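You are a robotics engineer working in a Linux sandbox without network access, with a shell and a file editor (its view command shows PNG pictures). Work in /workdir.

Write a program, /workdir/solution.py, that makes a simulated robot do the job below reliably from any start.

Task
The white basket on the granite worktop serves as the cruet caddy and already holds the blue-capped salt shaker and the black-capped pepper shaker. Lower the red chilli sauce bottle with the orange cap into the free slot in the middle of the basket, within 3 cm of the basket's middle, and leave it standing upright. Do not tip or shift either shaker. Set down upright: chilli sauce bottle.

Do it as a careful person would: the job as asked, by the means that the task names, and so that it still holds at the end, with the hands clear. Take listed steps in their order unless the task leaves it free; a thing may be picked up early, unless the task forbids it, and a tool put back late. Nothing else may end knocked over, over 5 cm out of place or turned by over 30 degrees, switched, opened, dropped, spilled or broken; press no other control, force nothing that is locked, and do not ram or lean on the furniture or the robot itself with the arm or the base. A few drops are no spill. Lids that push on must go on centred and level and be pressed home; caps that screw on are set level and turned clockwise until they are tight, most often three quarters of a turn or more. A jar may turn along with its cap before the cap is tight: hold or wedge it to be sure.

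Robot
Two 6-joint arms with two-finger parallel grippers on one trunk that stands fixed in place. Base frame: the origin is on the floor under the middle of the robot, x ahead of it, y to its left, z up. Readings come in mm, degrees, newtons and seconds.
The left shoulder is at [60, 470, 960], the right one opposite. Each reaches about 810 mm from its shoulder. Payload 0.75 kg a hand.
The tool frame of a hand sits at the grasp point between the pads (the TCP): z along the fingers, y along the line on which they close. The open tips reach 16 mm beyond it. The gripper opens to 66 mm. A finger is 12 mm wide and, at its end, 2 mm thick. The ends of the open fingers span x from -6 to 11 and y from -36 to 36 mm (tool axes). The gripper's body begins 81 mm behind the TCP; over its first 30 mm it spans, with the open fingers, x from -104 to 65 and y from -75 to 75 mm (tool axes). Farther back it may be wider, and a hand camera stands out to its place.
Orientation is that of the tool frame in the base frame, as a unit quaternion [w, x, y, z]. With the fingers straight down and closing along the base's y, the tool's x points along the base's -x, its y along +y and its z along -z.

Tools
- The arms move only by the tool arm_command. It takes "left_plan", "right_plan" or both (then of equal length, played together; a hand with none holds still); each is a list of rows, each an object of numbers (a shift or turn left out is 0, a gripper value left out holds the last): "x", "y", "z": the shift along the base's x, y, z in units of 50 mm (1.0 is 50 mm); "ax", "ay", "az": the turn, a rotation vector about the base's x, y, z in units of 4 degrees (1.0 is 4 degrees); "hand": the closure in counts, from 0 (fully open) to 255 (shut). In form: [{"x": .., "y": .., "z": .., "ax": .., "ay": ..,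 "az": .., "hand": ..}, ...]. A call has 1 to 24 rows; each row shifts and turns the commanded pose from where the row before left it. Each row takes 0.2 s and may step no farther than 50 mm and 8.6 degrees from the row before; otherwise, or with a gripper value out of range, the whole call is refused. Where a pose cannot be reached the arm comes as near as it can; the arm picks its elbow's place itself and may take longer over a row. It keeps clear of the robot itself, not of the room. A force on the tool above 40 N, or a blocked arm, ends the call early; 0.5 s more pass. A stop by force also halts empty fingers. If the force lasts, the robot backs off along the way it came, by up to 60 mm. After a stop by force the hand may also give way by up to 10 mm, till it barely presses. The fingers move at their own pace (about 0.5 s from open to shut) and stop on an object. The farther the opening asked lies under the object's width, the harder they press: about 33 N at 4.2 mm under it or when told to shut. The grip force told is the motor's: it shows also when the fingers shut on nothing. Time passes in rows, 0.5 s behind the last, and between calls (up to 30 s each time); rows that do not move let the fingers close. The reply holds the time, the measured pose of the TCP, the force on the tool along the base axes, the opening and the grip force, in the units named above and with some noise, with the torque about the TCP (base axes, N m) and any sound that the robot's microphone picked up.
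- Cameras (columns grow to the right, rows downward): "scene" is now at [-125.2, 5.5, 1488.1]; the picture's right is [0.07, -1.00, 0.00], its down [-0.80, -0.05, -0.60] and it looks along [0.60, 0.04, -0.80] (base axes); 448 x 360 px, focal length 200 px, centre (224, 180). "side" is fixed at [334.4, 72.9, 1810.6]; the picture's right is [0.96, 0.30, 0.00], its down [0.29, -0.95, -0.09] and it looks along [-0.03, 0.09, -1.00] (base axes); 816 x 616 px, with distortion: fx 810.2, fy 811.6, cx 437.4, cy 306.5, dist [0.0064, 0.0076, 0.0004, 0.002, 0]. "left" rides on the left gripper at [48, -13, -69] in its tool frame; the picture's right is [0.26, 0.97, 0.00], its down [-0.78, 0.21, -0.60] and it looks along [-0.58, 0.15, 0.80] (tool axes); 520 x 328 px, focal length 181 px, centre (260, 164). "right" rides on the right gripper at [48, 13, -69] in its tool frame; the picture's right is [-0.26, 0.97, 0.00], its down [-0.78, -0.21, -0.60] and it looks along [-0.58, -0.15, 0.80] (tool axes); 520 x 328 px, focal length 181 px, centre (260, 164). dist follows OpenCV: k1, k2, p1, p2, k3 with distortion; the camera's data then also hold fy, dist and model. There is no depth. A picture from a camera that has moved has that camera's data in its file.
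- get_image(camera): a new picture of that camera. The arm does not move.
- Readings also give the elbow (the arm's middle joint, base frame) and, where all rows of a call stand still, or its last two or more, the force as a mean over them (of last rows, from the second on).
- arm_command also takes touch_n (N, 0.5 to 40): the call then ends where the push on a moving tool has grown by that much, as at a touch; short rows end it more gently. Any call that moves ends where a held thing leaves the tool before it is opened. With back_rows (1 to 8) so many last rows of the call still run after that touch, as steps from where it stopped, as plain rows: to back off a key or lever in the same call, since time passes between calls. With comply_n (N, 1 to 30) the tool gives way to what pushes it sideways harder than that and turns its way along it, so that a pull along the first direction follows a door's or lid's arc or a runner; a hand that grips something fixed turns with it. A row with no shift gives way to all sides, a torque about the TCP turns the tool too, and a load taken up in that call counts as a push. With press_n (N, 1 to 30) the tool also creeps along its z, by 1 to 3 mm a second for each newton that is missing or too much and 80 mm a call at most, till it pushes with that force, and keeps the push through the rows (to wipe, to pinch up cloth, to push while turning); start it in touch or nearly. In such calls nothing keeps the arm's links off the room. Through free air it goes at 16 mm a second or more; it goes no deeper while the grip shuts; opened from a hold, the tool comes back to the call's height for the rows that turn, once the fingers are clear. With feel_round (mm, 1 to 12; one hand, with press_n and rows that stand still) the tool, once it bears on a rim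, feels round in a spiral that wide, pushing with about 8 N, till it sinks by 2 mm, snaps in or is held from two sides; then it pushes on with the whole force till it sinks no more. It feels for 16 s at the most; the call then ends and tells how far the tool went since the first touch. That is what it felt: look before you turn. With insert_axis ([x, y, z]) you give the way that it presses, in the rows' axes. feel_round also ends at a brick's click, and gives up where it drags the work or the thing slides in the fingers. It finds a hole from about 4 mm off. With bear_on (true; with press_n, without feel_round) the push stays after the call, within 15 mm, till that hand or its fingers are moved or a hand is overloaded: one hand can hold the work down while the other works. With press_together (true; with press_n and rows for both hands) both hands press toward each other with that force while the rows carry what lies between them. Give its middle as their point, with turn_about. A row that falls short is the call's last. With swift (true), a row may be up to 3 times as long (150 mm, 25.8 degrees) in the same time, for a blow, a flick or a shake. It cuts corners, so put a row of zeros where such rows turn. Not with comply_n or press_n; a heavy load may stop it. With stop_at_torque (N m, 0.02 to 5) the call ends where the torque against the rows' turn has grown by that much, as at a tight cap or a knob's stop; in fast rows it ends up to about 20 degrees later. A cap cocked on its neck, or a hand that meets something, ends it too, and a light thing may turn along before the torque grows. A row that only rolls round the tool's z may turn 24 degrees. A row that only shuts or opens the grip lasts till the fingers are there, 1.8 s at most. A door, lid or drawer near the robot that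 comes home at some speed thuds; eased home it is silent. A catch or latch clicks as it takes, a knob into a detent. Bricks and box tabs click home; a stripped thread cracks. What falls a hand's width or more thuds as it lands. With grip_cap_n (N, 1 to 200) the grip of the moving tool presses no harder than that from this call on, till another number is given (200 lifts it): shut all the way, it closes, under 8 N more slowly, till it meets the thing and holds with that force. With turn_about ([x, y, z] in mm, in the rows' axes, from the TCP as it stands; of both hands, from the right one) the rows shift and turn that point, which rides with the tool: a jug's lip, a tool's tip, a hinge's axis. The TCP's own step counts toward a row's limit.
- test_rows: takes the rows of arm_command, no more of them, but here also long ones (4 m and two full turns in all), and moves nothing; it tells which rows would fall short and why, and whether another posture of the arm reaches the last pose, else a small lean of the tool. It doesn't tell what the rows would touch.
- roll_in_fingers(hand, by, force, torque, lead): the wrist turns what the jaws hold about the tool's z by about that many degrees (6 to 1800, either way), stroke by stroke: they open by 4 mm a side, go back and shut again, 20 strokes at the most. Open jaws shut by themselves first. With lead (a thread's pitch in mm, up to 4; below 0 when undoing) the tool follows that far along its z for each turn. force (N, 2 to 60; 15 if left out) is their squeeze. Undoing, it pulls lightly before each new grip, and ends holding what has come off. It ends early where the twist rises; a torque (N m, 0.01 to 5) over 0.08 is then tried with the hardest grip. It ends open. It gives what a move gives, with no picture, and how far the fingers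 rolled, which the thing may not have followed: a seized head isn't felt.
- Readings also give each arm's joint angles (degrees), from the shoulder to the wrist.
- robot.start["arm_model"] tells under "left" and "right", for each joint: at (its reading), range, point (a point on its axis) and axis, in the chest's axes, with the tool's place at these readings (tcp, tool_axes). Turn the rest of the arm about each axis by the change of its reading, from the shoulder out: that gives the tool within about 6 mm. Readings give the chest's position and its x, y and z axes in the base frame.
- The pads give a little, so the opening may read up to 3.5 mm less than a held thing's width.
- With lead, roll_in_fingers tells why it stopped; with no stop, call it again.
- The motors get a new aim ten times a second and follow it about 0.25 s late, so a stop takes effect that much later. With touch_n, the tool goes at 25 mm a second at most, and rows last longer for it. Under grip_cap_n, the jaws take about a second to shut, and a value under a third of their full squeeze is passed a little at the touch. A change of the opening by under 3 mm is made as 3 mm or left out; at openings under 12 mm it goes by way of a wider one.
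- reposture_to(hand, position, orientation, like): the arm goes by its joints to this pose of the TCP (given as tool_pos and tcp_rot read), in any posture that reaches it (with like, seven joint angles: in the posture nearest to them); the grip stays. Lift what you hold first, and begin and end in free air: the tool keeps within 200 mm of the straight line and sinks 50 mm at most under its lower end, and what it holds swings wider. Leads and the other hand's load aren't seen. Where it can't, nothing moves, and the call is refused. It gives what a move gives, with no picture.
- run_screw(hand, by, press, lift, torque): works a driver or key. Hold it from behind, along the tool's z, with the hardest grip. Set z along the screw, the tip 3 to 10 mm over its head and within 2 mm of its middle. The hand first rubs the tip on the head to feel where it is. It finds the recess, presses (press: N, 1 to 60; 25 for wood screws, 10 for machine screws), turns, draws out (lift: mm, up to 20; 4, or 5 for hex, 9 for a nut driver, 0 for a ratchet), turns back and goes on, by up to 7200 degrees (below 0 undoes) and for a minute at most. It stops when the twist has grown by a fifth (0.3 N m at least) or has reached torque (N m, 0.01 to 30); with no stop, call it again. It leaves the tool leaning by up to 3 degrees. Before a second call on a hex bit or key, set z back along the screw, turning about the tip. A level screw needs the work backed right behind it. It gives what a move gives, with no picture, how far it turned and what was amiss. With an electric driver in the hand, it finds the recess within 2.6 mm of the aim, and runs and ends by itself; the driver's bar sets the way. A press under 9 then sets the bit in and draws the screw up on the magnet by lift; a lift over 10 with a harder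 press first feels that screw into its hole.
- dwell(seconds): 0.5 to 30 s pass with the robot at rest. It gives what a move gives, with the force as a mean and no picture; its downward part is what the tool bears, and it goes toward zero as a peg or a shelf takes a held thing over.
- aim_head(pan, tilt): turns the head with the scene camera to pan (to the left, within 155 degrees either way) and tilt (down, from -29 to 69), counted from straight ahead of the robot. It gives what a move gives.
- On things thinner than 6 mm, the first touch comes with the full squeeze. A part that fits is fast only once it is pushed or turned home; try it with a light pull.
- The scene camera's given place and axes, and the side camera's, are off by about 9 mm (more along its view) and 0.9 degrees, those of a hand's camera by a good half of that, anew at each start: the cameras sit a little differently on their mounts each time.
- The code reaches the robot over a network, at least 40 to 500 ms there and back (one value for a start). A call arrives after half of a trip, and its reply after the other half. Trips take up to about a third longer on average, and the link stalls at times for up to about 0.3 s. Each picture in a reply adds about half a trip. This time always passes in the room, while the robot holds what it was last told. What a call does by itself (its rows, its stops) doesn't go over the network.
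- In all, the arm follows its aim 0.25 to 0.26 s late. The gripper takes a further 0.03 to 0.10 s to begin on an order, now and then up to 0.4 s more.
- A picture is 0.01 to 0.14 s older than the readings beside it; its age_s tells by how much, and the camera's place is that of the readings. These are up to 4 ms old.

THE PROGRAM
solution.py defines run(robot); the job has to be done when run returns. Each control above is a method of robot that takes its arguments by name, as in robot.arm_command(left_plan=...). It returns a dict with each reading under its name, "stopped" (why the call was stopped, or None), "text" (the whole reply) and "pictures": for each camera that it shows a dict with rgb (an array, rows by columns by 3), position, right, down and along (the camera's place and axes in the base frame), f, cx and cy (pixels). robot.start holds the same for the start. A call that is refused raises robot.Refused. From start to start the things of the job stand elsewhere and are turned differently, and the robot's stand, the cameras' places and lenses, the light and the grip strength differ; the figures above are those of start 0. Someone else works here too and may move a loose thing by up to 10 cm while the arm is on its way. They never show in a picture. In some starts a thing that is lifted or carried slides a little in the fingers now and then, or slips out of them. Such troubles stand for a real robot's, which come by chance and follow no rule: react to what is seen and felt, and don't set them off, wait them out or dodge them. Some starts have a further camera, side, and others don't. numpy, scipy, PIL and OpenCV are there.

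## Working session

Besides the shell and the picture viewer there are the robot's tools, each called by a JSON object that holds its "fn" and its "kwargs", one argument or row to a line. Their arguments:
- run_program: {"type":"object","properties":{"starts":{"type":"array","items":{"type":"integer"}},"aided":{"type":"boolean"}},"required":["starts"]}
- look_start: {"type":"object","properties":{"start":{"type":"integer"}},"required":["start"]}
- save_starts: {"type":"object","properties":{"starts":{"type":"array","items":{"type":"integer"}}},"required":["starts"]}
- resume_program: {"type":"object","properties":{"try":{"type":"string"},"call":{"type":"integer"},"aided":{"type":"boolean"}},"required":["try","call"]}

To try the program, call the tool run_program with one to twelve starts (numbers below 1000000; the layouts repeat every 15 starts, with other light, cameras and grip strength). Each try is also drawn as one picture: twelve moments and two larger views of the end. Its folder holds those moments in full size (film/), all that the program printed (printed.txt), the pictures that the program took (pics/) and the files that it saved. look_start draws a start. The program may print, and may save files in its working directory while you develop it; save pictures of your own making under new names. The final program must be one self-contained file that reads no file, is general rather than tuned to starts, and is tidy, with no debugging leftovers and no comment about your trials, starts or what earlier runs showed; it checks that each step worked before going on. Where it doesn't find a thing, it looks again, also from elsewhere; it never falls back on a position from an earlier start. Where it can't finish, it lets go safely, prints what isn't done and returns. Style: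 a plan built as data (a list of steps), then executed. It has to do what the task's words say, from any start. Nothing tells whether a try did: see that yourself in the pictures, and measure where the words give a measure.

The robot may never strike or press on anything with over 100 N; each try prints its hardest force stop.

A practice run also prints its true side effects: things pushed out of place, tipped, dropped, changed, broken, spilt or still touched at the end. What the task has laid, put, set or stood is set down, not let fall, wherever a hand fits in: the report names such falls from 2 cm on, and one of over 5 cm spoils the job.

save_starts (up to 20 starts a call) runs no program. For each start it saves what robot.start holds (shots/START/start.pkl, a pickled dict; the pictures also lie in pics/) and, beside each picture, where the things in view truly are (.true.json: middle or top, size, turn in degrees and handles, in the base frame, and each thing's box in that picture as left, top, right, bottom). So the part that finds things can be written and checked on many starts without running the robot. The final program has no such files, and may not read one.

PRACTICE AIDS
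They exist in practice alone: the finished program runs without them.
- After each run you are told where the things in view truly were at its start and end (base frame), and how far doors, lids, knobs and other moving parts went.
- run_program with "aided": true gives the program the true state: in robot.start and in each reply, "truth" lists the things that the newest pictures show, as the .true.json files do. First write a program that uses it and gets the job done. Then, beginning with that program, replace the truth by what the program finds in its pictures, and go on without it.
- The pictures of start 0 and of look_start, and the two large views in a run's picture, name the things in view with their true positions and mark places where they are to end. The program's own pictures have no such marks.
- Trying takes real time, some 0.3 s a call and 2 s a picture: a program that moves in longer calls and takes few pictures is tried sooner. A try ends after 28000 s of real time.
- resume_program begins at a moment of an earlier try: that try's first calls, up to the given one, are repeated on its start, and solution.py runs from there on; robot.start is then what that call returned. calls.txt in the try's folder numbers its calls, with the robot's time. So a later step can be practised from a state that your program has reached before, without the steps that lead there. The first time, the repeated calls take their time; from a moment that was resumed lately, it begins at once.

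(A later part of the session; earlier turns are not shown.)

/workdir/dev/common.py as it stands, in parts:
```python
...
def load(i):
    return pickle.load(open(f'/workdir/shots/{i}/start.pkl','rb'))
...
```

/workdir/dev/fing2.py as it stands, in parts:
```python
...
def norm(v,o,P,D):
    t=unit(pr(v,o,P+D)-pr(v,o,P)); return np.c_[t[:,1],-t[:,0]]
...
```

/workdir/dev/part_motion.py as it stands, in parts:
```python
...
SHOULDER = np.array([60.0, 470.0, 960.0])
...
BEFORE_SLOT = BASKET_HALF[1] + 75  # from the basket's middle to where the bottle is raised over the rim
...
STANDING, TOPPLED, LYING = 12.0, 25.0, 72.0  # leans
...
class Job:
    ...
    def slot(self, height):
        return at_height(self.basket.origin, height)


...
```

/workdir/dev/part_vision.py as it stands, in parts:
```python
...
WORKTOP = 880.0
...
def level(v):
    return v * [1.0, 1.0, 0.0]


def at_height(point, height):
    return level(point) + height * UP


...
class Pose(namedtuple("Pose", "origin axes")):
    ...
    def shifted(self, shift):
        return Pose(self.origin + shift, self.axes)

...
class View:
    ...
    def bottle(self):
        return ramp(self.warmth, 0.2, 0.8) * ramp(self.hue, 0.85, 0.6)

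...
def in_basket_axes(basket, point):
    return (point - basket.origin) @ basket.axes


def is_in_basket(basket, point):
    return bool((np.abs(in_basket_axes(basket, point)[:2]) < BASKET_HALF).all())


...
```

View /tmp/m1005.png

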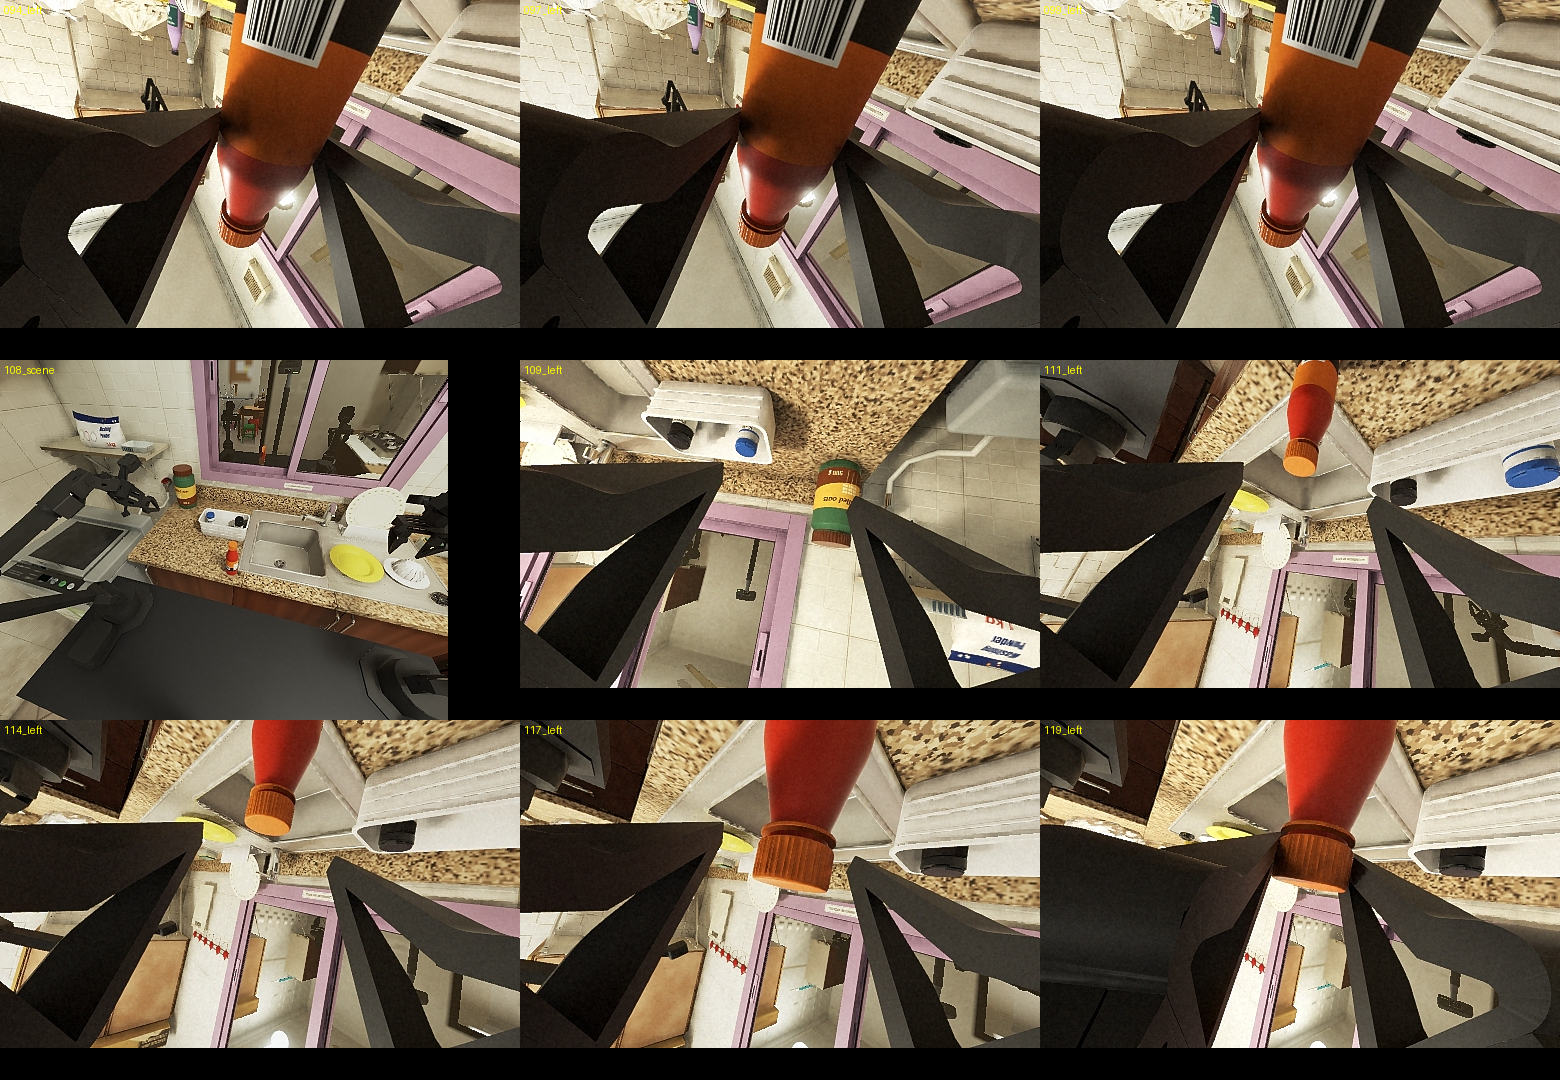

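View /workdir/runs/022_start1005/film/05_153s.png

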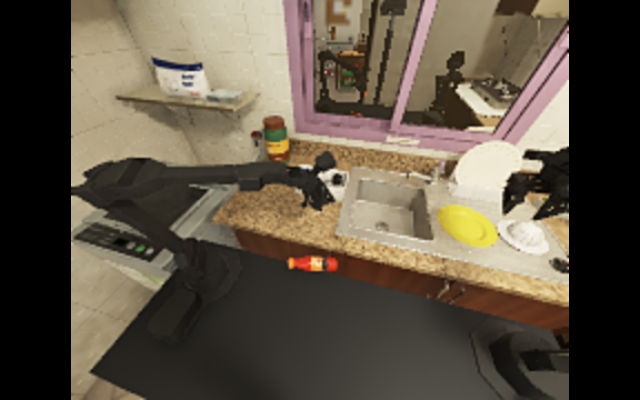

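```bash
cd /workdir; sed -n 520,1129p solution.py | head -c 29000
```

```text
# Points on the outside of the open hand in tool axes: its fingers, its camera and its body.
HAND_POINTS = np.vstack([*np.linspace(grid([-6, 11], [-36, 36], [16]), grid([-36, 28], [-75, 75], [-81]), 9),
                         grid([30, 65], [-35, 10], [-55]), grid([-104, -50, 10, 65], [-75, 0, 75], [-81])])


class Setback(Exception):
    """A step didn't work out; the job begins again with a fresh look."""


def read_pose(reading, hand):
    w, x, y, z = reading[f"{hand}_tcp_rot"]
    return Pose(np.array(reading[f"{hand}_tool_pos"], float), Rotation.from_quat([x, y, z, w]).as_matrix())


def change_between(start, target):
    rotation = Rotation.from_matrix(target.axes @ start.axes.T).as_rotvec(degrees=True)
    return np.r_[target.origin - start.origin, rotation]


def eased_rows(change, speed):
    """Rows that make this shift and turn, at a mean speed in mm/s, and then come to rest."""
    count = max(np.linalg.norm(change[:3]) / (speed * ROW_SECONDS), np.linalg.norm(change[3:]) / 5, 1)
    shares = -np.diff(np.cos(np.linspace(0, np.pi, int(np.ceil(count)) + 1))) / 2
    return [dict(zip(ROW_KEYS, (share * change / ROW_UNITS).tolist())) for share in shares] + [{}]


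def heading_to(point):
    return unit(level(point - SHOULDER))


def hand_at(point, pitch):
    """The hand at a point, facing away from the shoulder and down by pitch, closing sideways."""
    heading = heading_to(point)
    z = heading * np.cos(np.radians(pitch)) - UP * np.sin(np.radians(pitch))
    y = np.cross(UP, heading)
    return Pose(point, np.c_[np.cross(y, z), y, z])


def pitch_of(direction, axis=UP):
    """How far a direction points down from the plane across an axis."""
    return angle_between(direction, axis) - 90


def out_of_reach(pose):
    """By how much the wrist would lie outside the arm's range."""
    wrist = pose.origin - HAND_LENGTH * pose.z - SHOULDER
    return max(np.linalg.norm(wrist) - WRIST_REACH, WRIST_NEAREST - wrist @ heading_to(pose.origin), 0.0)


def raised(pose, height):
    """The pose at this height or above, drawn in or out as far as the arm's range needs."""
    pose = pose.shifted(max(height - pose.origin[2], 0) * UP)
    shifts = sorted(span(200, 10), key=abs)
    return min((pose.shifted(shift * heading_to(pose.origin)) for shift in shifts), key=out_of_reach)


class Arm:
    """The left arm, with the cameras.

    The hand's true turn and height differ from their readings. Both are learnt from the
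    standing bottle, and all poses here are corrected for them.
    """

    def __init__(self, robot):
        self.robot = robot
        self.reading = robot.start
        self.askew = np.eye(3)  # in axes that turn with the shoulder
        self.higher = 0.0
        picture = robot.start["pictures"]["left"]
        self.nominal_mount = read_pose(robot.start, "left").inverse().times(camera_pose(picture))
        self.mount = self.nominal_mount
        self.finger_pictures = []
        self.learn_mount(picture)

    def askew_at(self, point):
        axes = hand_at(point, 0).axes
        return axes @ self.askew @ axes.T

    @property
    def tool(self):
        pose = read_pose(self.reading, "left")
        return Pose(pose.origin + self.higher * UP, self.askew_at(pose.origin) @ pose.axes)

    @property
    def opening(self):
        return self.reading["left_opening"]

    def facing_out(self, axes, point):
        """These axes, turned about the upright until the wrist bends in the arm's own plane."""
        _, y, z = axes.T @ self.askew_at(point)
        facing = level(z) if abs(z[2]) < 0.9 else np.cross(y, UP)
        return turn(swing(facing, heading_to(point))) @ axes

    def play(self, rows, hand="left"):
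        """Plays rows; returns why they were stopped, or None."""
        for first in range(0, len(rows), MOST_ROWS):
            self.reading = self.robot.arm_command(**{f"{hand}_plan": rows[first:first + MOST_ROWS]})
            if self.reading["stopped"]:
                break
        return self.reading["stopped"]

    def move(self, target, within, speed=110.0, tries=3):
        """Goes straight to a pose, and makes up for what the soft joints leave undone."""
        for _ in range(tries):
            change = change_between(self.tool, target)
            if np.linalg.norm(change[:3]) < within and np.linalg.norm(change[3:]) < max(1.5, within / 3):
                return
            stopped = self.play(eased_rows(change, speed))
            if stopped:
                raise Setback(stopped)
        missed = np.linalg.norm(target.origin - self.tool.origin)
        if missed > within + 20:
            raise Setback(f"the hand stays {missed:.0f} mm short of its aim")

    def turn_to(self, target):
        """Makes a wide turn in free air by the joints, which keeps the wrist from flipping over."""
        start = self.tool
        if np.linalg.norm(change_between(start, target)[3:]) < 60 and self.reading["left_joint angles"][5] > 0:
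            return
        halfway = hand_at((start.origin + target.origin) / 2, (pitch_of(start.z) + pitch_of(target.z)) / 2)
        for pose in (halfway, target):
            axes = self.facing_out(pose.axes, pose.origin) if pitch_of(pose.z) < 60 else pose.axes
            x, y, z, w = Rotation.from_matrix(self.askew_at(pose.origin).T @ axes).as_quat().tolist()
            with suppress(self.robot.Refused):
                self.reading = self.robot.reposture_to(
                    hand="left", position=(pose.origin - self.higher * UP).tolist(), orientation=[w, x, y, z],
                    like=[*self.reading["left_joint angles"][:4], 0, pitch_of(pose.z) - 10, 0])
                if self.reading["stopped"]:
                    raise Setback(self.reading["stopped"])

    def grip(self, closure):
        self.play([{"hand": closure}, {}, {}])

    def aim_head(self, pan, tilt):
        self.reading = self.robot.aim_head(pan=pan, tilt=tilt)

    def picture(self, camera):
        return self.robot.get_image(camera=camera)["pictures"][camera]

    def learn_mount(self, picture):
        if self.opening > 64 and len(self.finger_pictures) < 5:
            self.finger_pictures.append(picture)
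            if len(self.finger_pictures) >= 3:
                self.mount = calibrate_mount(self.finger_pictures, self.nominal_mount, self.opening) or self.mount

    def hand_view(self):
        picture = self.picture("left")
        self.learn_mount(picture)
        return View(picture, self.tool.times(self.mount))

    def learn_from_standing(self, bottle, floor):
        """Corrects the hand's pose so that this bottle stands upright on the floor; returns it so."""
        in_hand = self.tool.inverse().times(bottle)
        self.askew = turn(swing(bottle.z, UP) @ hand_at(self.tool.origin, 0).axes) @ self.askew
        self.higher += floor - bottle_point(self.tool.times(in_hand), 0)[2]
        return self.tool.times(in_hand)


# ---------------------------------------------------------------- what is known

PARK = hand_at(np.array([300.0, 400.0, 1170.0]), 45)
OVERLOOK = hand_at(np.array([330.0, 280.0, 1150.0]), 80)
RIGHT_PARK = np.array([330.0, -400.0, 1130.0])
HEAD_AIMS = ((15, 45), (28, 40), (2, 52), (15, 33))
CLEAR_HEIGHT = 1115.0  # for an empty hand over everything on the worktop
CARRY_HEIGHT = SHAKER_TOP + 28  # for the bottle's foot, over the basket
LOW_CARRY_HEIGHT = WORKTOP + 35  # and over the bare worktop
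BEFORE_SLOT = BASKET_HALF[1] + 75  # from the basket's middle to where the bottle is raised over the rim
HELD_OPENINGS = (20.0, 52.0)
SUPPORTED = 22.0  # a foot that sinks no more and seems no higher than this over its floor is down
STANDING, TOPPLED, LYING = 12.0, 25.0, 72.0  # leans
FLATTEST_PITCH = -11.0  # flatter, the wrist would meet the worktop as the bottle is set down
GRIP_PITCHES = (40, 45, 35, 50, 30, 25, 20, 15)  # for a standing bottle, the best first
LOOKING_PITCHES = (50, 68)  # steep enough for the hand camera to see the whole bottle

# At what height on its axis the bottle is taken, and how far past the axis the grasp point goes.
Grip = namedtuple("Grip", "height depth")
STANDING_GRIP, LEANING_GRIP, LYING_GRIP = Grip(161.0, 0.0), Grip(161.0, 3.0), Grip(95.0, -7.0)


class Job:
    """What is known so far."""

    def __init__(self, robot):
        self.arm = Arm(robot)
        self.bottle = None
        self.basket = None
        self.surveyed = None  # the bottle's middle in the picture that gave the basket's pose
        self.doubts = {0: 0.0, 35: 0.15, 55: 0.15, 90: 0.1}  # against each lean that a far view may suggest
        self.supposed_lean = 0
        self.grip = STANDING_GRIP
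        self.axes = None  # of the hand for the grip, before it rolls about its fingers
        self.roll = 0.0
        self.in_hand = None  # the held bottle's pose in the tool frame
        self.stand = None  # a free place on the worktop, to stand the bottle on after a setback

    @property
    def held(self):
        return self.arm.tool.times(self.in_hand)

    @property
    def foot(self):
        return bottle_point(self.held, 0)

    def is_holding(self):
        return self.in_hand is not None and HELD_OPENINGS[0] < self.arm.opening < HELD_OPENINGS[1]

    def slot(self, height):
        return at_height(self.basket.origin, height)


# ---------------------------------------------------------------- looking

def clear_view(job):
    arm = job.arm
    right = read_pose(arm.reading, "right").origin
    if right[1] > RIGHT_PARK[1] + 100:
        for shift in (max(RIGHT_PARK[2] - right[2], 0) * UP, level(RIGHT_PARK - right)):
            if arm.play(eased_rows(np.r_[shift, 0, 0, 0], 120), hand="right"):
                raise Setback("the right arm can't get out of the way")
    let_go(job)
    if arm.tool.origin[2] < CLEAR_HEIGHT:
        arm.move(raised(arm.tool, CLEAR_HEIGHT + 15), 15)
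    arm.turn_to(PARK)
    arm.move(PARK, 25)


def far_views(job):
    """Views of the whole worktop, one after another."""
    arm = job.arm
    for aim in HEAD_AIMS:
        arm.aim_head(*aim)
        yield View(arm.picture("scene"))
    if "side" in arm.robot.start["pictures"]:
        yield View(coarser(arm.picture("side")))
    if not job.is_holding():
        arm.move(OVERLOOK, 25)
        yield arm.hand_view()


def see_both(job, doubts):
    """The poses of the bottle and the basket from one picture, and the lean that explains it best."""
    for view in far_views(job):
        basket = find_basket(view)
        if basket:
            sightings = {lean: bottle_resting(view, lean) for lean in doubts}
            lean = max(doubts, key=lambda lean: sightings[lean].score - doubts[lean])
            sighting = sightings[lean]
            if sighting.is_sure and is_in_basket(basket, sighting.pose.origin):
                sighting = bottle_resting(view, lean, BASKET_FLOOR)
            if sighting.is_sure:
                return sighting.pose, basket, lean
    raise Setback("the bottle and the basket with its shakers aren't both to be seen")


def survey(job):
    job.bottle, job.basket, job.supposed_lean = see_both(job, job.doubts)
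    job.surveyed = job.bottle.origin
    job.arm.hand_view()


def see_slot(job):
    """Places the basket relative to the held bottle; False unless a picture shows them both."""
    for view in far_views(job):
        basket, sighting = find_basket(view), bottle_level_with(view, job.held, 45)
        if basket and sighting.is_sure:
            job.basket = basket.shifted(level(job.held.origin - sighting.pose.origin))
            return True
    return False


def see_basket_stay(job):
    """Whether the basket, which the hand may partly hide, lies as it did relative to the held bottle."""
    view = View(job.arm.picture("scene"))
    sighting = bottle_level_with(view, job.held, 45)
    if not sighting.is_sure:
        return False
    return basket_stays(view, job.basket.shifted(level(sighting.pose.origin - job.held.origin)))


# ---------------------------------------------------------------- taking the bottle

def roll_across(axes, bottle):
    """The turn about the fingers after which they close across the bottle."""
    x, y, _ = np.cross(bottle.z, axes[:, 2]) @ axes
    return float(np.degrees(np.arctan2(-x, y)))


def intrusion(hand, basket):
    """How far the open hand would reach into the room of the basket and the shakers, with a margin."""
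    room = np.r_[BASKET_HALF + 12, SHAKER_TOP - WORKTOP + 6]
    return max((room - np.abs(in_basket_axes(basket, hand.place(HAND_POINTS)))).min(1).max(), 0.0)


def ways_to_take(job, point):
    """The hand's axes to choose from: from the side for a standing bottle, else from above."""
    if job.grip is STANDING_GRIP:
        return [hand_at(point, pitch).axes for pitch in GRIP_PITCHES]
    along = unit(level(job.bottle.z))
    tilts = grid(span(22, 11), span(30, 10)) @ np.array([along, np.cross(UP, along)])
    return [turn(tilt) @ hand_at(point, 90).axes for tilt in sorted(tilts, key=np.linalg.norm)]


def choose_grip(job):
    """Chooses the grip that keeps the hand off the basket and the whole way in reach."""
    lean = lean_of(job.bottle)
    job.grip = STANDING_GRIP if lean < TOPPLED else LEANING_GRIP if lean < LYING else LYING_GRIP
    if job.stand is None or lean < STANDING and not is_in_basket(job.basket, job.surveyed):
        job.stand = at_height(job.surveyed, WORKTOP)
    goals = [job.stand, job.basket.origin] if job.grip is STANDING_GRIP else [job.stand]
    point = bottle_point(job.bottle, job.grip.height)

    def strain(axes):
        hand = Pose(point + job.grip.depth * axes[:, 2], axes @ turn([0, 0, roll_across(axes, job.bottle)]))
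        pitch = pitch_of(hand.z, job.bottle.z)
        carried = [hand_at(at_height(goal, CARRY_HEIGHT + job.grip.height), pitch) for goal in goals]
        too_far = max(map(out_of_reach, [hand, hand.shifted(-60 * hand.z), *carried]))
        return pitch < FLATTEST_PITCH, too_far + 2 * intrusion(hand, job.basket)

    job.axes = min(ways_to_take(job, point), key=strain)
    if out_of_reach(Pose(point, job.axes)) > 45:
        raise Setback("the bottle is out of reach")
    job.roll = roll_across(job.axes, job.bottle)


def grip_pose(job, short):
    """The hand's pose for the grip, or so far short of it."""
    point = bottle_point(job.bottle, job.grip.height)
    roll = job.roll + (roll_across(job.axes, job.bottle) - job.roll + 180) % 360 - 180
    axes = job.axes @ turn([0, 0, np.clip(roll, -WRIST_ROLL, WRIST_ROLL)])
    if job.grip is STANDING_GRIP:
        axes = job.arm.facing_out(axes, point)
    return Pose(point + (job.grip.depth - short) * axes[:, 2], axes)


def see_bottle(job, within):
    """Looks at the bottle with the hand camera; it has to be this near to where it is expected."""
    sighting = bottle_close_by(job.arm.hand_view(), job.bottle, within)
    if not sighting.is_sure:
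        raise Setback("the bottle isn't where it was")
    shift = bottle_point(sighting.pose, job.grip.height) - bottle_point(job.bottle, job.grip.height)
    if np.linalg.norm(shift) > 1.5 * within or angle_between(sighting.pose.z, job.bottle.z) > TOPPLED:
        raise Setback("the bottle has moved")
    job.bottle = sighting.pose
    if lean_of(job.bottle) < STANDING:
        if job.grip is not STANDING_GRIP:
            raise Setback("the bottle stands after all")
        floor = BASKET_FLOOR if is_in_basket(job.basket, job.surveyed) else WORKTOP
        job.bottle = job.arm.learn_from_standing(job.bottle, floor)


def look_closely(job, short, search):
    """Brings the hand over the bottle and checks what the far view has shown."""
    poses = [grip_pose(job, 0)]
    if job.grip is STANDING_GRIP:
        poses = [hand_at(poses[0].origin, pitch) for pitch in LOOKING_PITCHES]
    for pose in poses:
        pose = raised(pose.shifted(-short * pose.z), CLEAR_HEIGHT)
        job.arm.turn_to(raised(pose, CLEAR_HEIGHT + 25))
        job.arm.move(pose, 20, tries=2)
        with suppress(Setback):
            return see_bottle(job, search)
    job.doubts[job.supposed_lean] += 0.1
    raise Setback("the bottle isn't as the far view has shown it")


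def approach(job, short, search, within):
    """Brings the open hand to the grip or short of it, steered by the hand camera."""
    for _ in range(4):
        job.arm.move(grip_pose(job, short), within, speed=50, tries=2)
        if short > 0 or job.grip is not LYING_GRIP:  # a lying bottle between the fingers is too near to fit
            see_bottle(job, search)
        missed = np.linalg.norm(grip_pose(job, short).origin - job.arm.tool.origin)
        if missed < 1.5 * within:
            return
    if missed > 2 * within:
        raise Setback(f"the hand stays {missed:.0f} mm off its way to the bottle")


def check_hold(job):
    """Makes sure that the bottle is still held, and sees how it sits in the fingers."""
    if not job.is_holding():
        raise Setback("the bottle isn't in the fingers")
    sighting = bottle_close_by(job.arm.hand_view(), job.held, 15)
    if sighting.is_sure:
        job.in_hand = job.arm.tool.inverse().times(sighting.pose)


def check_seat(job, within):
    """A cap that has slid to the edge of the pads is better set down and taken again."""
    slid = np.linalg.norm(bottle_point(job.in_hand, job.grip.height))
    if slid > within:
        raise Setback(f"the cap sits {slid:.0f} mm off the middle of the pads")


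def take_hold(job):
    job.basket = job.basket.shifted(level(job.bottle.origin - job.surveyed))
    if np.linalg.norm(level(job.stand - job.surveyed)) < 1:
        job.stand = at_height(job.bottle.origin, WORKTOP)
    job.in_hand = job.arm.tool.inverse().times(job.bottle)
    job.arm.grip(SHUT)
    check_hold(job)


# ---------------------------------------------------------------- carrying and setting down

def carry_pose(job, foot):
    """The hand's pose that holds the bottle upright with its foot at this point."""
    axes = job.arm.facing_out(turn(swing(job.held.z, UP)) @ job.arm.tool.axes, foot)
    return Pose(foot - axes @ bottle_point(job.in_hand, 0), axes)


def carry(job, foot, within, speed=60):
    job.arm.move(carry_pose(job, foot), within, speed)
    check_hold(job)


def lift_off(job):
    carry(job, at_height(job.foot, max(job.foot[2], LOW_CARRY_HEIGHT)), 12)


def carry_before_slot(job):
    """Carries the bottle low to the middle of the basket's long side, if the way there is seen to be free."""
    across = in_basket_axes(job.basket, job.foot)[1]
    if abs(across) > BASKET_HALF[1] + 2 * BOTTLE_RADIUS and see_basket_stay(job):
        place = job.basket.origin + np.copysign(BEFORE_SLOT, across) * job.basket.axes[:, 1]
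        carry(job, at_height(place, LOW_CARRY_HEIGHT), 15)
        job.stand = place


def lift(job):
    """Lifts the bottle higher than the shakers; one that was toppled is then turned upright."""
    arm = job.arm
    if lean_of(job.held) < TOPPLED:
        carry(job, at_height(job.foot, CARRY_HEIGHT), 10)
        return
    arm.move(raised(arm.tool, CARRY_HEIGHT + job.grip.height + 10), 20, speed=60)
    check_hold(job)
    arm.turn_to(carry_pose(job, at_height(job.stand, CARRY_HEIGHT + 25)))
    check_hold(job)


def carry_over_slot(job):
    carry(job, job.slot(CARRY_HEIGHT), 12)


def line_up(job, within):
    """Brings the bottle's foot over the basket's middle."""
    for _ in range(5):
        if not see_slot(job):
            carry(job, at_height(job.stand, CARRY_HEIGHT), 25)
            if not see_slot(job):
                raise Setback("the basket isn't to be seen")
        missed = np.linalg.norm(level(job.basket.origin - job.foot))
        if missed < within:
            return
        carry(job, job.slot(CARRY_HEIGHT), 5)
    if missed > 2 * within:
        raise Setback(f"the bottle stays {missed:.0f} mm off the slot")


def lower(job, over_floor, within):
    """Lowers the bottle into the slot, and sees once more where the middle lies."""
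    carry(job, job.slot(BASKET_FLOOR + over_floor), 15, speed=45)
    see_slot(job)
    missed = np.linalg.norm(level(job.basket.origin - job.foot))
    if missed > within:
        raise Setback(f"the bottle hangs {missed:.0f} mm off the middle")


def stand_at(job, place):
    """Lowers the held bottle, slowly at the end, until its foot is at this place and sinks no more.

    Friction in the joints swamps the force reading, so the height tells when it is down.
    """
    if job.foot[2] > place[2] + 60:
        carry(job, place + 45 * UP, 15, speed=45)
    unanswered = 0.0
    while unanswered < 45:
        before = job.foot[2]
        change = change_between(job.arm.tool, carry_pose(job, place - 6 * UP))
        change[2] = np.clip(change[2], -30, -6)
        job.arm.play(eased_rows(change, 20))
        check_hold(job)
        sunk, height = before - job.foot[2], job.foot[2] - place[2]
        unanswered += -change[2] - sunk
        if sunk < 2 and height < 7 or height < -20:
            return
    if height > SUPPORTED:
        raise Setback(f"the bottle is held up {height:.0f} mm too high")


def set_down(job):
    stand_at(job, job.slot(BASKET_FLOOR))


def stand_aside(job):
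    """Stands a bottle that is still held on the worktop."""
    if not job.is_holding():
        return
    check_hold(job)
    if np.linalg.norm(level(job.stand - job.foot)) > 25 or lean_of(job.held) > STANDING:
        lift(job)
        carry(job, at_height(job.stand, CARRY_HEIGHT), 15)
    stand_at(job, job.stand)


def let_go(job):
    if job.is_holding():
        if job.foot[2] > BASKET_FLOOR + SUPPORTED:
            raise Setback("the bottle would fall")
        job.bottle = job.held
    if job.arm.opening < 64:
        job.arm.grip(OPEN)
    job.in_hand = None
    if job.arm.opening < 60:
        raise Setback("the fingers don't open")


def withdraw(job, by):
    """Draws the hand back along its fingers, unless it is high up anyway."""
    tool = job.arm.tool
    if tool.origin[2] < CLEAR_HEIGHT - 20:
        job.arm.move(raised(tool.shifted(-by * tool.z), tool.origin[2] + 40), 20, speed=70)


def check_upright(job, lean):
    sighting = bottle_close_by(job.arm.hand_view(), job.bottle, 30)
    if not sighting.is_sure or lean_of(sighting.pose) > lean:
        raise Setback("the bottle doesn't stand upright where it was set down")


def check_centred(job, within):
    bottle, basket, _ = see_both(job, {0: 0.0})
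    missed = np.linalg.norm(level(bottle.origin - basket.origin))
    if missed > within:
        raise Setback(f"the bottle stands {missed:.0f} mm from the basket's middle")
    print(f"The bottle stands upright between the shakers, {missed:.0f} mm from the basket's middle.")


# ---------------------------------------------------------------- the plan

Step = namedtuple("Step", "name action settings", defaults=[{}])

TAKE = [
    Step("clear the view", clear_view),
    Step("find the bottle and the basket", survey),
    Step("choose the grip", choose_grip),
    Step("look at the bottle closely", look_closely, dict(short=110, search=45)),
    Step("come close to it", approach, dict(short=60, search=24, within=7)),
    Step("put the fingers round it", approach, dict(short=0, search=15, within=2.5)),
    Step("grip it", take_hold),
]

CHECK_SEAT = Step("keep a firm hold", check_seat, dict(within=11))

PLACE = [
    Step("lift it off", lift_off),
    CHECK_SEAT,
    Step("carry it up to the basket", carry_before_slot),
    CHECK_SEAT,
    Step("lift it over the rim", lift),
    CHECK_SEAT,
    Step("carry it over the slot", carry_over_slot),
    Step("line it up with the slot", line_up, dict(within=9)),
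    Step("lower it between the shakers", lower, dict(over_floor=50, within=22)),
    Step("set it down", set_down),
    Step("let go", let_go),
    Step("withdraw the hand", withdraw, dict(by=100)),
    Step("check that it stands upright", check_upright, dict(lean=6)),
    Step("take the hand clear", clear_view),
    Step("check that it stands in the middle", check_centred, dict(within=20)),
]

# After a setback, and for a bottle that was taken up toppled; it is then taken afresh.
SET_ASIDE = [
    Step("stand the bottle on the worktop", stand_aside),
    Step("let go", let_go),
    Step("withdraw the hand", withdraw, dict(by=100)),
]

ATTEMPTS = 10
SET_ASIDE_ATTEMPTS = 4


def attempt(job, step):
    """Does one step; tells whether it worked."""
    try:
        step.action(job, **step.settings)
        return True
    except (Setback, job.arm.robot.Refused) as trouble:
        print(f"Couldn't {step.name}: {trouble}.")
        return False


def follow(job, plan):
    """Does the steps of a plan until one fails; tells whether all worked."""
    return all(attempt(job, step) for step in plan)


def run(robot):
    job = Job(robot)
    for _ in range(ATTEMPTS):
        if follow(job, TAKE) and job.grip is STANDING_GRIP and follow(job, PLACE):
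            return
        for _ in range(SET_ASIDE_ATTEMPTS):
            if follow(job, SET_ASIDE):
                break
    attempt(job, TAKE[0])
    print("Not done: the bottle isn't known to stand upright in the middle of the basket.")
```

```bash
cd /workdir; ls dev; ls shots | head -50 | tr '\n' ' '; echo; cat dev/build.sh; cat dev/x_topple.py; grep -n "BASKET_HALF =\|def in_basket_axes\|def is_in_basket\|def at_height\|^SHOULDER\|^WORKTOP" -A3 solution.py | head -60
```

```text
build.sh
bundle.py
camoff.pkl
common.py
dev_tail.py
fing.py
fing2.py
m.png
m_crop.png
m_left.png
m_scene.png
m_side.png
multi.pkl
old_motion_006.py
old_motion_015.py
old_motion_017.py
old_vision_017.py
ov.py
part_motion.py
part_vision.py
prof.py
show.py
show2.py
t_align.py
t_alt.py
t_bask.py
t_clear.py
t_drops.py
t_fin.py
t_force.py
t_hand.out
t_hand.py
t_l2.py
t_lean.py
t_low.py
t_low2.py
t_low3.py
t_moved.py
t_multi.py
t_ov.py
t_rounds.py
t_scene.py
t_seat.py
t_side.py
t_slide.py
t_view.py
t_wrong.py
vis0.py
x_moved.py
x_pad.py
x_reach.py
x_topple.py
0 1 10 11 12 13 14 15 16 17 18 19 2 3 4 5 6 7 8 9 
#!/bin/sh
cd /workdir/dev
if [ "$1" = final ]; then cat part_vision.py part_motion.py > ../solution.py; else cat part_vision.py part_motion.py dev_tail.py $2 > ../solution.py; fi
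python -m py_compile ../solution.py && python -m pyflakes ../solution.py 2>/dev/null; wc -l ../solution.py

_Job = Job
def Job(robot):
    job = _Job(robot); arm = job.arm
    rng = np.random.default_rng(int(robot.start["pictures"]["scene"]["rgb"].sum()))
    if not follow(job, TAKE): return job
    foot = job.foot
    while True:
        a = rng.uniform(-180, 180); d = np.array([np.cos(np.radians(a)), np.sin(np.radians(a)), 0])
        end = foot + 150 * d
        if end[0] > foot[0] + 40 and end[1] > 70 and end[1] < 420: break
    print("PRELUDE: toppling toward", round(a))
    _CUR[0] = "prelude"
    R = turn(27 * np.cross(UP, d)); tool = arm.tool
    try:
        arm.move(tool.shifted(22 * UP), 8, 40)
        arm.move(Pose(foot + 13 * UP + R @ (tool.origin - foot), R @ tool.axes), 5, 50)
        arm.grip(OPEN); job.in_hand = None
        arm.move(raised(arm.tool.shifted(-60 * arm.tool.z), 1130), 20, 70)
    except Setback as e: print("PRELUDE", e); job.in_hand = None
    return job
20:WORKTOP = 880.0
21-WORK_AREA_MIDDLE = np.array([480.0, 190.0, 0.0])
22-WORK_AREA_HALF = np.array([310.0, 390.0, 0.0])
23:BASKET_HALF = np.array([120.0, 60.0])
24-BASKET_FLOOR = WORKTOP + 4
25-SHAKER_TOP = WORKTOP + 104
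26-SHAKER_FROM_MIDDLE = 75.0
--
69:def at_height(point, height):
70-    return level(point) + height * UP
71-
72-
--
470:def in_basket_axes(basket, point):
471-    return (point - basket.origin) @ basket.axes
472-
473-
474:def is_in_basket(basket, point):
475-    return bool((np.abs(in_basket_axes(basket, point)[:2]) < BASKET_HALF).all())
476-
477-
--
509:SHOULDER = np.array([60.0, 470.0, 960.0])
510-HAND_LENGTH = 200.0  # from the wrist to the grasp point
511-WRIST_REACH = 552.0  # farther out, the joints' friction reads as a force that stops the arm
512-WRIST_NEAREST = 70.0  # to the upright axis through the shoulder
```

```bash
cd /workdir; f=$(ls shots/0/pics/*scene*.true.json 2>/dev/null | head -1); echo $f; python3 - <<'E'
import json,glob,numpy as np
for s in range(15):
    fs=glob.glob(f'/workdir/shots/{s}/pics/*.true.json')
    seen={}
    for f in fs:
        d=json.load(open(f))
        things=d if isinstance(d,list) else d.get('things',d)
        if s==0 and f==fs[0]: print(str(d)[:700])
        for t in (things if isinstance(things,list) else [dict(name=k,**v) for k,v in things.items()]):
            seen[t['name']]=t
    print(s,{k:(v.get('middle') or v.get('top'),v.get('turn')) for k,v in seen.items() if 'basket' in k or 'chilli' in k})
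print(sorted(seen))
E
```

```text
shots/0/pics/000_scene.true.json
{'time_s': 0.0, 'things': [{'name': 'chilli sauce bottle', 'centre': [303.0, 102.0, 964.0], 'size': [48.0, 48.0, 168.0], 'yaw': 86.0, 'tilt': 0, 'foot_top_z': [880.0, 1048.0], 'box': [390, 332, 437, 381]}, {'name': 'white basket', 'top': [546.0, 195.0, 884.0], 'size': [226.0, 106.0], 'yaw': -90.0}, {'name': 'salt shaker', 'centre': [546.0, 270.0, 932.0], 'size': [45.0, 45.0, 96.0], 'yaw': -90.0, 'tilt': 0, 'foot_top_z': [884.0, 980.0], 'box': [641, 248, 705, 301]}, {'name': 'pepper shaker', 'centre': [546.0, 120.0, 932.0], 'size': [45.0, 45.0, 96.0], 'yaw': -90.0, 'tilt': 0, 'foot_top_z': [884.0, 980.0], 'box': [605, 386, 668, 431]}, {'name': 'lid', 'centre': [303.0, 102.0, 1043.0], 'size': 
0 {'chilli sauce bottle': (None, None), 'white basket': (None, None)}
1 {'chilli sauce bottle': (None, None), 'white basket': (None, None)}
2 {'chilli sauce bottle': (None, None), 'white basket': (None, None)}
3 {'chilli sauce bottle': (None, None), 'white basket': (None, None)}
4 {'chilli sauce bottle': (None, None), 'white basket': (None, None)}
5 {'chilli sauce bottle': (None, None), 'white basket': (None, None)}
6 {'chilli sauce bottle': (None, None), 'white basket': (None, None)}
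7 {'chilli sauce bottle': (None, None), 'white basket': (None, None)}
8 {'chilli sauce bottle': (None, None), 'white basket': (None, None)}
9 {'chilli sauce bottle': (None, None), 'white basket': (None, None)}
10 {'chilli sauce bottle': (None, None), 'white basket': (None, None)}
11 {'chilli sauce bottle': (None, None), 'white basket': (None, None)}
12 {'chilli sauce bottle': (None, None), 'white basket': (None, None)}
13 {'chilli sauce bottle': (None, None), 'white basket': (None, None)}
14 {'chilli sauce bottle': (None, None), 'white basket': (None, None)}
['chilli sauce bottle', 'lemon reamer', 'lid', 'patterned plate', 'pepper flip cap', 'pepper shaker', 'plate stand', 'salt flip cap', 'salt shaker', 'steel scourer', 'tap lever', 'tap spout', 'white basket', 'yellow cup', 'yellow plate']
```

```bash
cd /workdir; python3 - <<'E'
import json,glob,numpy as np
for s in range(15):
    seen={}
    for f in glob.glob(f'/workdir/shots/{s}/pics/*.true.json'):
        for t in json.load(open(f))['things']: seen[t['name']]=t
    b=seen['white basket']; c=np.array(seen['chilli sauce bottle']['centre'][:2]); o=np.array(b['top'][:2])
    a=np.radians(b['yaw']); ax=np.array([np.cos(a),np.sin(a)]); ay=np.array([-np.sin(a),np.cos(a)])
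    side=np.sign((np.array([60,470])-o)@ay)
    p=o+side*135*ay
    print(s,'bottle',c,'basket',o,b['yaw'],'before',p.round(),'bottle across',round((c-o)@ay*side),'along',round((c-o)@ax), 'shoulder across', round((np.array([60,470])-o)@ay*side))
E
sed -n 1,120p solution.py
```

```text
"""Stand the chilli sauce bottle in the free slot of the cruet basket.

The head camera finds the things and lines the bottle up with the basket; the
hand camera guides the grip and watches the bottle in the fingers. Lengths are
in mm and angles in degrees. The job's steps are listed at the end of the file.
"""
from collections import namedtuple
from contextlib import suppress
from functools import cached_property

import cv2
import numpy as np
from scipy.ndimage import gaussian_filter1d, map_coordinates
from scipy.optimize import least_squares
from scipy.spatial.transform import Rotation

UP = np.array([0.0, 0.0, 1.0])

# The room and the things.
WORKTOP = 880.0
WORK_AREA_MIDDLE = np.array([480.0, 190.0, 0.0])
WORK_AREA_HALF = np.array([310.0, 390.0, 0.0])
BASKET_HALF = np.array([120.0, 60.0])
BASKET_FLOOR = WORKTOP + 4
SHAKER_TOP = WORKTOP + 104
SHAKER_FROM_MIDDLE = 75.0
BOTTLE_PROFILE = np.array([  # height over the foot, radius
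    (0, 21), (4, 23.8), (94, 23.8), (108, 23.3), (112, 22.5), (142, 13.7), (146, 12.8), (150, 12.8),
    (150.2, 15.4), (151.8, 15.4), (152, 12.8), (155.8, 12.8), (156, 16), (170.2, 16), (171, 15.2)])
BOTTLE_RADIUS = 23.9
BOTTLE_MIDDLE = 85.0
BOTTLE_TOP = 171.0
LABEL_TOP = 95.5

# Outline of a fingertip in tool axes: its two corners, and the edges that run back from them.
TIP_CORNERS_X = (7.4, -2.5)
TIP_Z = 16.0
TIP_EDGES = ((0.217, 0.403, -1.0), (-0.344, 0.089, -1.0))


# ---------------------------------------------------------------- geometry

def unit(v):
    return v / np.maximum(np.linalg.norm(v, axis=-1, keepdims=True), 1e-9)


def ramp(x, low, high):
    return np.clip((x - low) / (high - low), 0.0, 1.0)


def turn(degrees):
    """Rotation matrices of rotation vectors."""
    return Rotation.from_rotvec(degrees, degrees=True).as_matrix()


def angle_between(a, b):
    return float(np.degrees(np.arccos(np.clip(unit(a) @ unit(b), -1, 1))))


def swing(a, b):
    """The rotation vector of the shortest turn that takes direction a to direction b."""
    return unit(np.cross(a, b)) * angle_between(a, b)


def level(v):
    return v * [1.0, 1.0, 0.0]


def at_height(point, height):
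    return level(point) + height * UP


def grid(*axes):
    return np.stack(np.meshgrid(*axes, indexing="ij"), -1).reshape(-1, len(axes))


def span(half, step):
    return np.arange(-(half // step), half // step + 1) * float(step)


class Pose(namedtuple("Pose", "origin axes")):
    """A frame, or an array of frames; the columns of axes are its x, y and z."""

    @property
    def z(self):
        return self.axes[..., 2]

    def place(self, points):
        """Points given in this frame, in the outer one."""
        return points @ np.swapaxes(self.axes, -1, -2) + self.origin[..., None, :]

    def moved(self, change):
        """Shifted by change[:3] and turned about its origin by change[3:], in the outer axes."""
        return Pose(self.origin + change[..., :3], turn(change[..., 3:]) @ self.axes)

    def shifted(self, shift):
        return Pose(self.origin + shift, self.axes)

    def times(self, inner):
        return Pose(self.origin + self.axes @ inner.origin, self.axes @ inner.axes)

    def inverse(self):
        return Pose(-self.axes.T @ self.origin, self.axes.T)


def bottle_point(bottle, height):
    """The point on a bottle's axis at this height over its foot; its pose is that of its middle."""
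    return bottle.origin + (height - BOTTLE_MIDDLE) * bottle.z


def lean_of(bottle):
    return angle_between(bottle.z, UP)


# ---------------------------------------------------------------- pictures

def camera_pose(picture):
    axes = np.array([picture["right"], picture["down"], picture["along"]], float).T
    return Pose(np.array(picture["position"], float), axes)
Traceback (most recent call last):
  File "<stdin>", line 6, in <module>
KeyError: 'top'
```

```bash
cd /workdir; python3 - <<'E'
import json,glob,numpy as np
for s in range(15):
    seen={}
    for f in glob.glob(f'/workdir/shots/{s}/pics/*.true.json'):
        for t in json.load(open(f))['things']: seen[t['name']]=t
    b=seen['white basket']; c=np.array(seen['chilli sauce bottle']['centre'][:2])
    sa,pe=[np.array(seen[k]['centre'][:2]) for k in ('salt shaker','pepper shaker')]
    o=(sa+pe)/2; ax=(sa-pe)/np.linalg.norm(sa-pe); ay=np.array([-ax[1],ax[0]])
    side=np.sign((np.array([60,470])-o)@ay)
    p=o+side*135*ay
    print(s,'bottle',c,'basket',o,round(np.degrees(np.arctan2(ax[1],ax[0]))),'before',p.round(),'bottle across',round((c-o)@ay*side),'along',round((c-o)@ax), 'shoulder across', round((np.array([60,470])-o)@ay*side))
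E
```

```text
0 bottle [303. 102.] basket [546. 195.] 90 before [411. 195.] bottle across 243 along -93 shoulder across 486
1 bottle [392. 198.] basket [563. 145.] 90 before [428. 145.] bottle across 171 along 53 shoulder across 503
2 bottle [292. 188.] basket [462. 195.] 90 before [327. 195.] bottle across 170 along -7 shoulder across 402
3 bottle [324. 211.] basket [526. 145.] 90 before [391. 145.] bottle across 202 along 66 shoulder across 466
4 bottle [393. 163.] basket [541. 195.] 90 before [406. 195.] bottle across 148 along -32 shoulder across 481
5 bottle [333. 118.] basket [478. 195.] 90 before [343. 195.] bottle across 145 along -77 shoulder across 418
6 bottle [387. 119.] basket [552. 195.] 90 before [417. 195.] bottle across 165 along -76 shoulder across 492
7 bottle [346. 204.] basket [505. 145.] 90 before [370. 145.] bottle across 159 along 59 shoulder across 445
8 bottle [408. 134.] basket [542. 195.] 90 before [407. 195.] bottle across 134 along -61 shoulder across 482
9 bottle [416. 157.] basket [548. 195.] 90 before [413. 195.] bottle across 132 along -38 shoulder across 488
10 bottle [357. 185.] basket [501. 145.] 90 before [366. 145.] bottle across 144 along 40 shoulder across 441
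11 bottle [495.  64.] basket [639. 221.] 90 before [504. 221.] bottle across 144 along -157 shoulder across 579
12 bottle [292. 236.] basket [539. 245.] 90 before [404. 245.] bottle across 247 along -9 shoulder across 479
13 bottle [385. 124.] basket [496. 195.] 90 before [361. 195.] bottle across 111 along -71 shoulder across 436
14 bottle [336. 210.] basket [528. 145.] 90 before [393. 145.] bottle across 192 along 65 shoulder across 468
```

```bash
cd /workdir; cp solution.py dev/solution_022.py; cp dev/part_motion.py dev/old_motion_022.py; python3 - <<'E'
p='/workdir/dev/part_motion.py'
s=open(p).read()
def rep(a,b):
    global s
    assert s.count(a)==1,(a,s.count(a))
    s=s.replace(a,b)
rep('''    def slot(self, height):
        return at_height(self.basket.origin, height)
''','''    def slot(self, height):
        return at_height(self.basket.origin, height)

    def before_slot(self, side):
        """The place on the worktop before the middle of the basket's long side that faces this point."""
        across = np.copysign(BEFORE_SLOT, in_basket_axes(self.basket, side)[1])
        return at_height(self.basket.origin + across * self.basket.axes[:, 1], WORKTOP)
''')
rep('''    if job.stand is None or lean < STANDING and not is_in_basket(job.basket, job.surveyed):
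        job.stand = at_height(job.surveyed, WORKTOP)
''','''    stands_free = lean < STANDING and not is_in_basket(job.basket, job.surveyed)
    job.stand = at_height(job.surveyed, WORKTOP) if stands_free else job.before_slot(SHOULDER)
''')
rep('''    job.basket = job.basket.shifted(level(job.bottle.origin - job.surveyed))
    if np.linalg.norm(level(job.stand - job.surveyed)) < 1:
        job.stand = at_height(job.bottle.origin, WORKTOP)
''','''    shift = level(job.bottle.origin - job.surveyed)  # from the far view to the hand's own
    job.basket, job.stand = job.basket.shifted(shift), job.stand + shift
''')
rep('''        place = job.basket.origin + np.copysign(BEFORE_SLOT, across) * job.basket.axes[:, 1]
''','''        place = job.before_slot(job.foot)
''')
open(p,'w').write(s)
E
diff dev/old_motion_022.py dev/part_motion.py; cat dev/dev_tail.py; cd dev; ./build.sh dev; grep -n "def find_basket" -A32 part_vision.py
```

```text
225a226,230
>     def before_slot(self, side):
>         """The place on the worktop before the middle of the basket's long side that faces this point."""
>         across = np.copysign(BEFORE_SLOT, in_basket_axes(self.basket, side)[1])
>         return at_height(self.basket.origin + across * self.basket.axes[:, 1], WORKTOP)
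> 
323,324c328,329
<     if job.stand is None or lean < STANDING and not is_in_basket(job.basket, job.surveyed):
<         job.stand = at_height(job.surveyed, WORKTOP)
---
>     stands_free = lean < STANDING and not is_in_basket(job.basket, job.surveyed)
>     job.stand = at_height(job.surveyed, WORKTOP) if stands_free else job.before_slot(SHOULDER)
412,414c417,418
<     job.basket = job.basket.shifted(level(job.bottle.origin - job.surveyed))
<     if np.linalg.norm(level(job.stand - job.surveyed)) < 1:
<         job.stand = at_height(job.bottle.origin, WORKTOP)
---
>     shift = level(job.bottle.origin - job.surveyed)  # from the far view to the hand's own
>     job.basket, job.stand = job.basket.shifted(shift), job.stand + shift
441c445
<         place = job.basket.origin + np.copysign(BEFORE_SLOT, across) * job.basket.axes[:, 1]
---
>         place = job.before_slot(job.foot)


# DEV LOGGING
import pickle as _pk, time as _tm
_run, _attempt = run, attempt
_LOG = []
_CUR = ["start"]
class _Spy:
    def __init__(s, r): s._r = r; s.start = r.start; s.Refused = r.Refused; _LOG.append(("start", dict(r.start)))
    def __getattr__(s, n):
        f = getattr(s._r, n)
        def g(**k):
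            r = f(**k); d = dict(r); d["call"] = (n, k); _LOG.append((_CUR[0], d)); return r
        return g
def attempt(job, step):
    _CUR[0] = step.name; n0 = len(_LOG); t0 = _tm.process_time()
    ok = _attempt(job, step)
    f = lambda v: None if v is None else np.round(v, 1).tolist()
    _LOG.append(("state", dict(step=step.name, ok=ok, t=job.arm.reading["clock"], calls=len(_LOG) - n0, cpu=_tm.process_time() - t0,
        tool=f(job.arm.tool.origin), tool_axes=job.arm.tool.axes, mount=tuple(job.arm.mount), opening=job.arm.opening, pitch=None if job.axes is None else np.round(job.axes[:,2],2).tolist(), higher=job.arm.higher, askew=job.arm.askew,
        grip=tuple(job.grip), roll=job.roll, joints=job.arm.reading['left_joint angles'], bottle=tuple(job.held) if job.in_hand else job.bottle and tuple(job.bottle), basket=job.basket and tuple(job.basket), in_hand=job.in_hand and tuple(job.in_hand))))
    return ok
_close = bottle_close_by
def bottle_close_by(view, expected, within):
    s = _close(view, expected, within)
    _LOG.append(("close", dict(step=_CUR[0], like=s.likeness, out=s.outline, pose=s.pose and tuple(s.pose), expected=tuple(expected), camera=tuple(view.camera))))
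    return s
_level = bottle_level_with
def bottle_level_with(view, expected, within):
    s = _level(view, expected, within)
    _LOG.append(("level", dict(step=_CUR[0], like=s.likeness, out=s.outline, pose=s.pose and tuple(s.pose), expected=tuple(expected), camera=tuple(view.camera))))
    return s
_resting = bottle_resting
def bottle_resting(view, lean, floor=WORKTOP):
    s = _resting(view, lean, floor)
    _LOG.append(("resting", dict(step=_CUR[0], lean=lean, like=s.likeness, out=s.outline, pose=s.pose and tuple(s.pose), camera=tuple(view.camera))))
    return s
def run(robot):
    try: _run(_Spy(robot))
    finally: _pk.dump(_LOG, open("log.pkl", "wb"))
1173 ../solution.py
447:def find_basket(view):
448-    """The basket's pose, or None unless it is seen with a shaker at each end."""
449-    expected = Pose(WORKTOP * UP, np.eye(3))
450-    for cue in (view.blue, np.maximum(view.red, view.orange)):
451-        salts = spots_of(view, cue, 2, SHAKER_TOP)[:500]
452-        if not len(salts):
453-            continue
454-        changes = placings(salts, SALT, 3)
455-        likeness = [0.25, 0.25, 0.5] @ basket_likeness(view, expected.moved(changes))
456-        fits = [fit_outline(view, basket_outline, expected, change, SLIDING_AND_TURNING, FAR_WINDOWS)
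457-                for change in likeliest(changes, likeness, 4, apart=12)]
458-        for pose, outline in sorted(fits, key=lambda fit: -fit[1]):
459-            if outline > 0.45 and (basket_likeness(view, pose) > [0.35, 0.35, 0.55]).all():
460-                return pose
461-    return None
462-
463-
464-def basket_stays(view, expected):
465-    """Whether the basket, as far as it isn't hidden, lies where it is expected."""
466-    pose, outline = fit_outline(view, basket_outline, expected, np.zeros(6), SLIDING_AND_TURNING, FAR_WINDOWS)
467-    return outline > 0.3 and np.linalg.norm(pose.origin - expected.origin) < 15
468-
469-
470-def in_basket_axes(basket, point):
471-    return (point - basket.origin) @ basket.axes
472-
473-
474-def is_in_basket(basket, point):
475-    return bool((np.abs(in_basket_axes(basket, point)[:2]) < BASKET_HALF).all())
476-
477-
478-# ---------------------------------------------------------------- the hand camera's mount
479-
```

{"fn": "resume_program", "kwargs": {
  "try": "022_start1005",
  "call": 53
}}

```text
start 1005: the program ran to its end; ended at 222 s after 98 calls; force stops 0; side effects: none; picture: runs/023_start1005/film.png
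truly, at the start (base frame, mm): chilli sauce bottle middle [303.0, 102.0, 964.0], turned 86.0 degrees; white basket top [546.0, 195.0, 884.0], turned -90.0 degrees; salt shaker middle [546.0, 270.0, 932.0], turned -90.0 degrees; pepper shaker middle [546.0, 120.0, 932.0], turned -90.0 degrees; lid middle [303.0, 102.0, 1043.0], turned 86.0 degrees; salt flip cap middle [544.0, 270.0, 982.0], turned to -0.0 degrees (shut 0.0, open 125.0); pepper flip cap middle [544.0, 120.0, 982.0], turned to -0.0 degrees (shut 0.0, open 125.0); white basket middle [546.0, 195.0, 925.0], turned -90.0 degrees; lid middle [745.0, 495.0, 1102.0], turned -95.0 degrees; tap spout middle [668.0, -239.0, 968.0], turned to 0.0 degrees (shut -25.0, open 20.0)
truly, at the end (base frame, mm): chilli sauce bottle middle [546.0, 194.0, 968.0], turned 138.0 degrees; white basket top [546.0, 195.0, 884.0], turned -90.0 degrees; salt shaker middle [546.0, 270.0, 932.0], turned -90.0 degrees; pepper shaker middle [546.0, 120.0, 932.0], turned -90.0 degrees; yellow plate middle [480.0, -420.0, 895.0], turned -90.0 degrees; lemon reamer middle [480.0, -615.0, 915.0], turned -90.0 degrees; salt flip cap middle [544.0, 270.0, 982.0], turned to -0.0 degrees (shut 0.0, open 125.0); lid middle [546.0, 194.0, 1047.0], turned 138.0 degrees; steel scourer middle [375.0, -685.0, 896.0], turned -90.0 degrees; tap spout middle [668.0, -239.0, 968.0], turned to 0.0 degrees (shut -25.0, open 20.0); white basket middle [546.0, 195.0, 925.0], turned -90.0 degrees; pepper flip cap middle [544.0, 120.0, 982.0], turned to -0.0 degrees (shut 0.0, open 125.0); tap lever middle [740.0, -330.0, 997.0], turned to -0.0 degrees (shut 0.0, open 28.0)
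truly, parts that move: salt flip cap turns from 0 (shut) to 125 (open) degrees: -0 at the start, -0 to -0 on the way, -0 at the end; pepper flip cap turns from 0 (shut) to 125 (open) degrees: -0 at the start, -0 to -0 on the way, -0 at the end; tap spout turns from -25 (shut) to 20 (open) degrees: 0 at the start, 0 to 0 on the way, 0 at the end; tap lever turns from 0 (shut) to 28 (open) degrees: -0 at the start, -0 to -0 on the way, -0 at the end
Couldn't keep a firm hold: the cap sits 19 mm off the middle of the pads.
The bottle stands upright between the shakers, 2 mm from the basket's middle.
```

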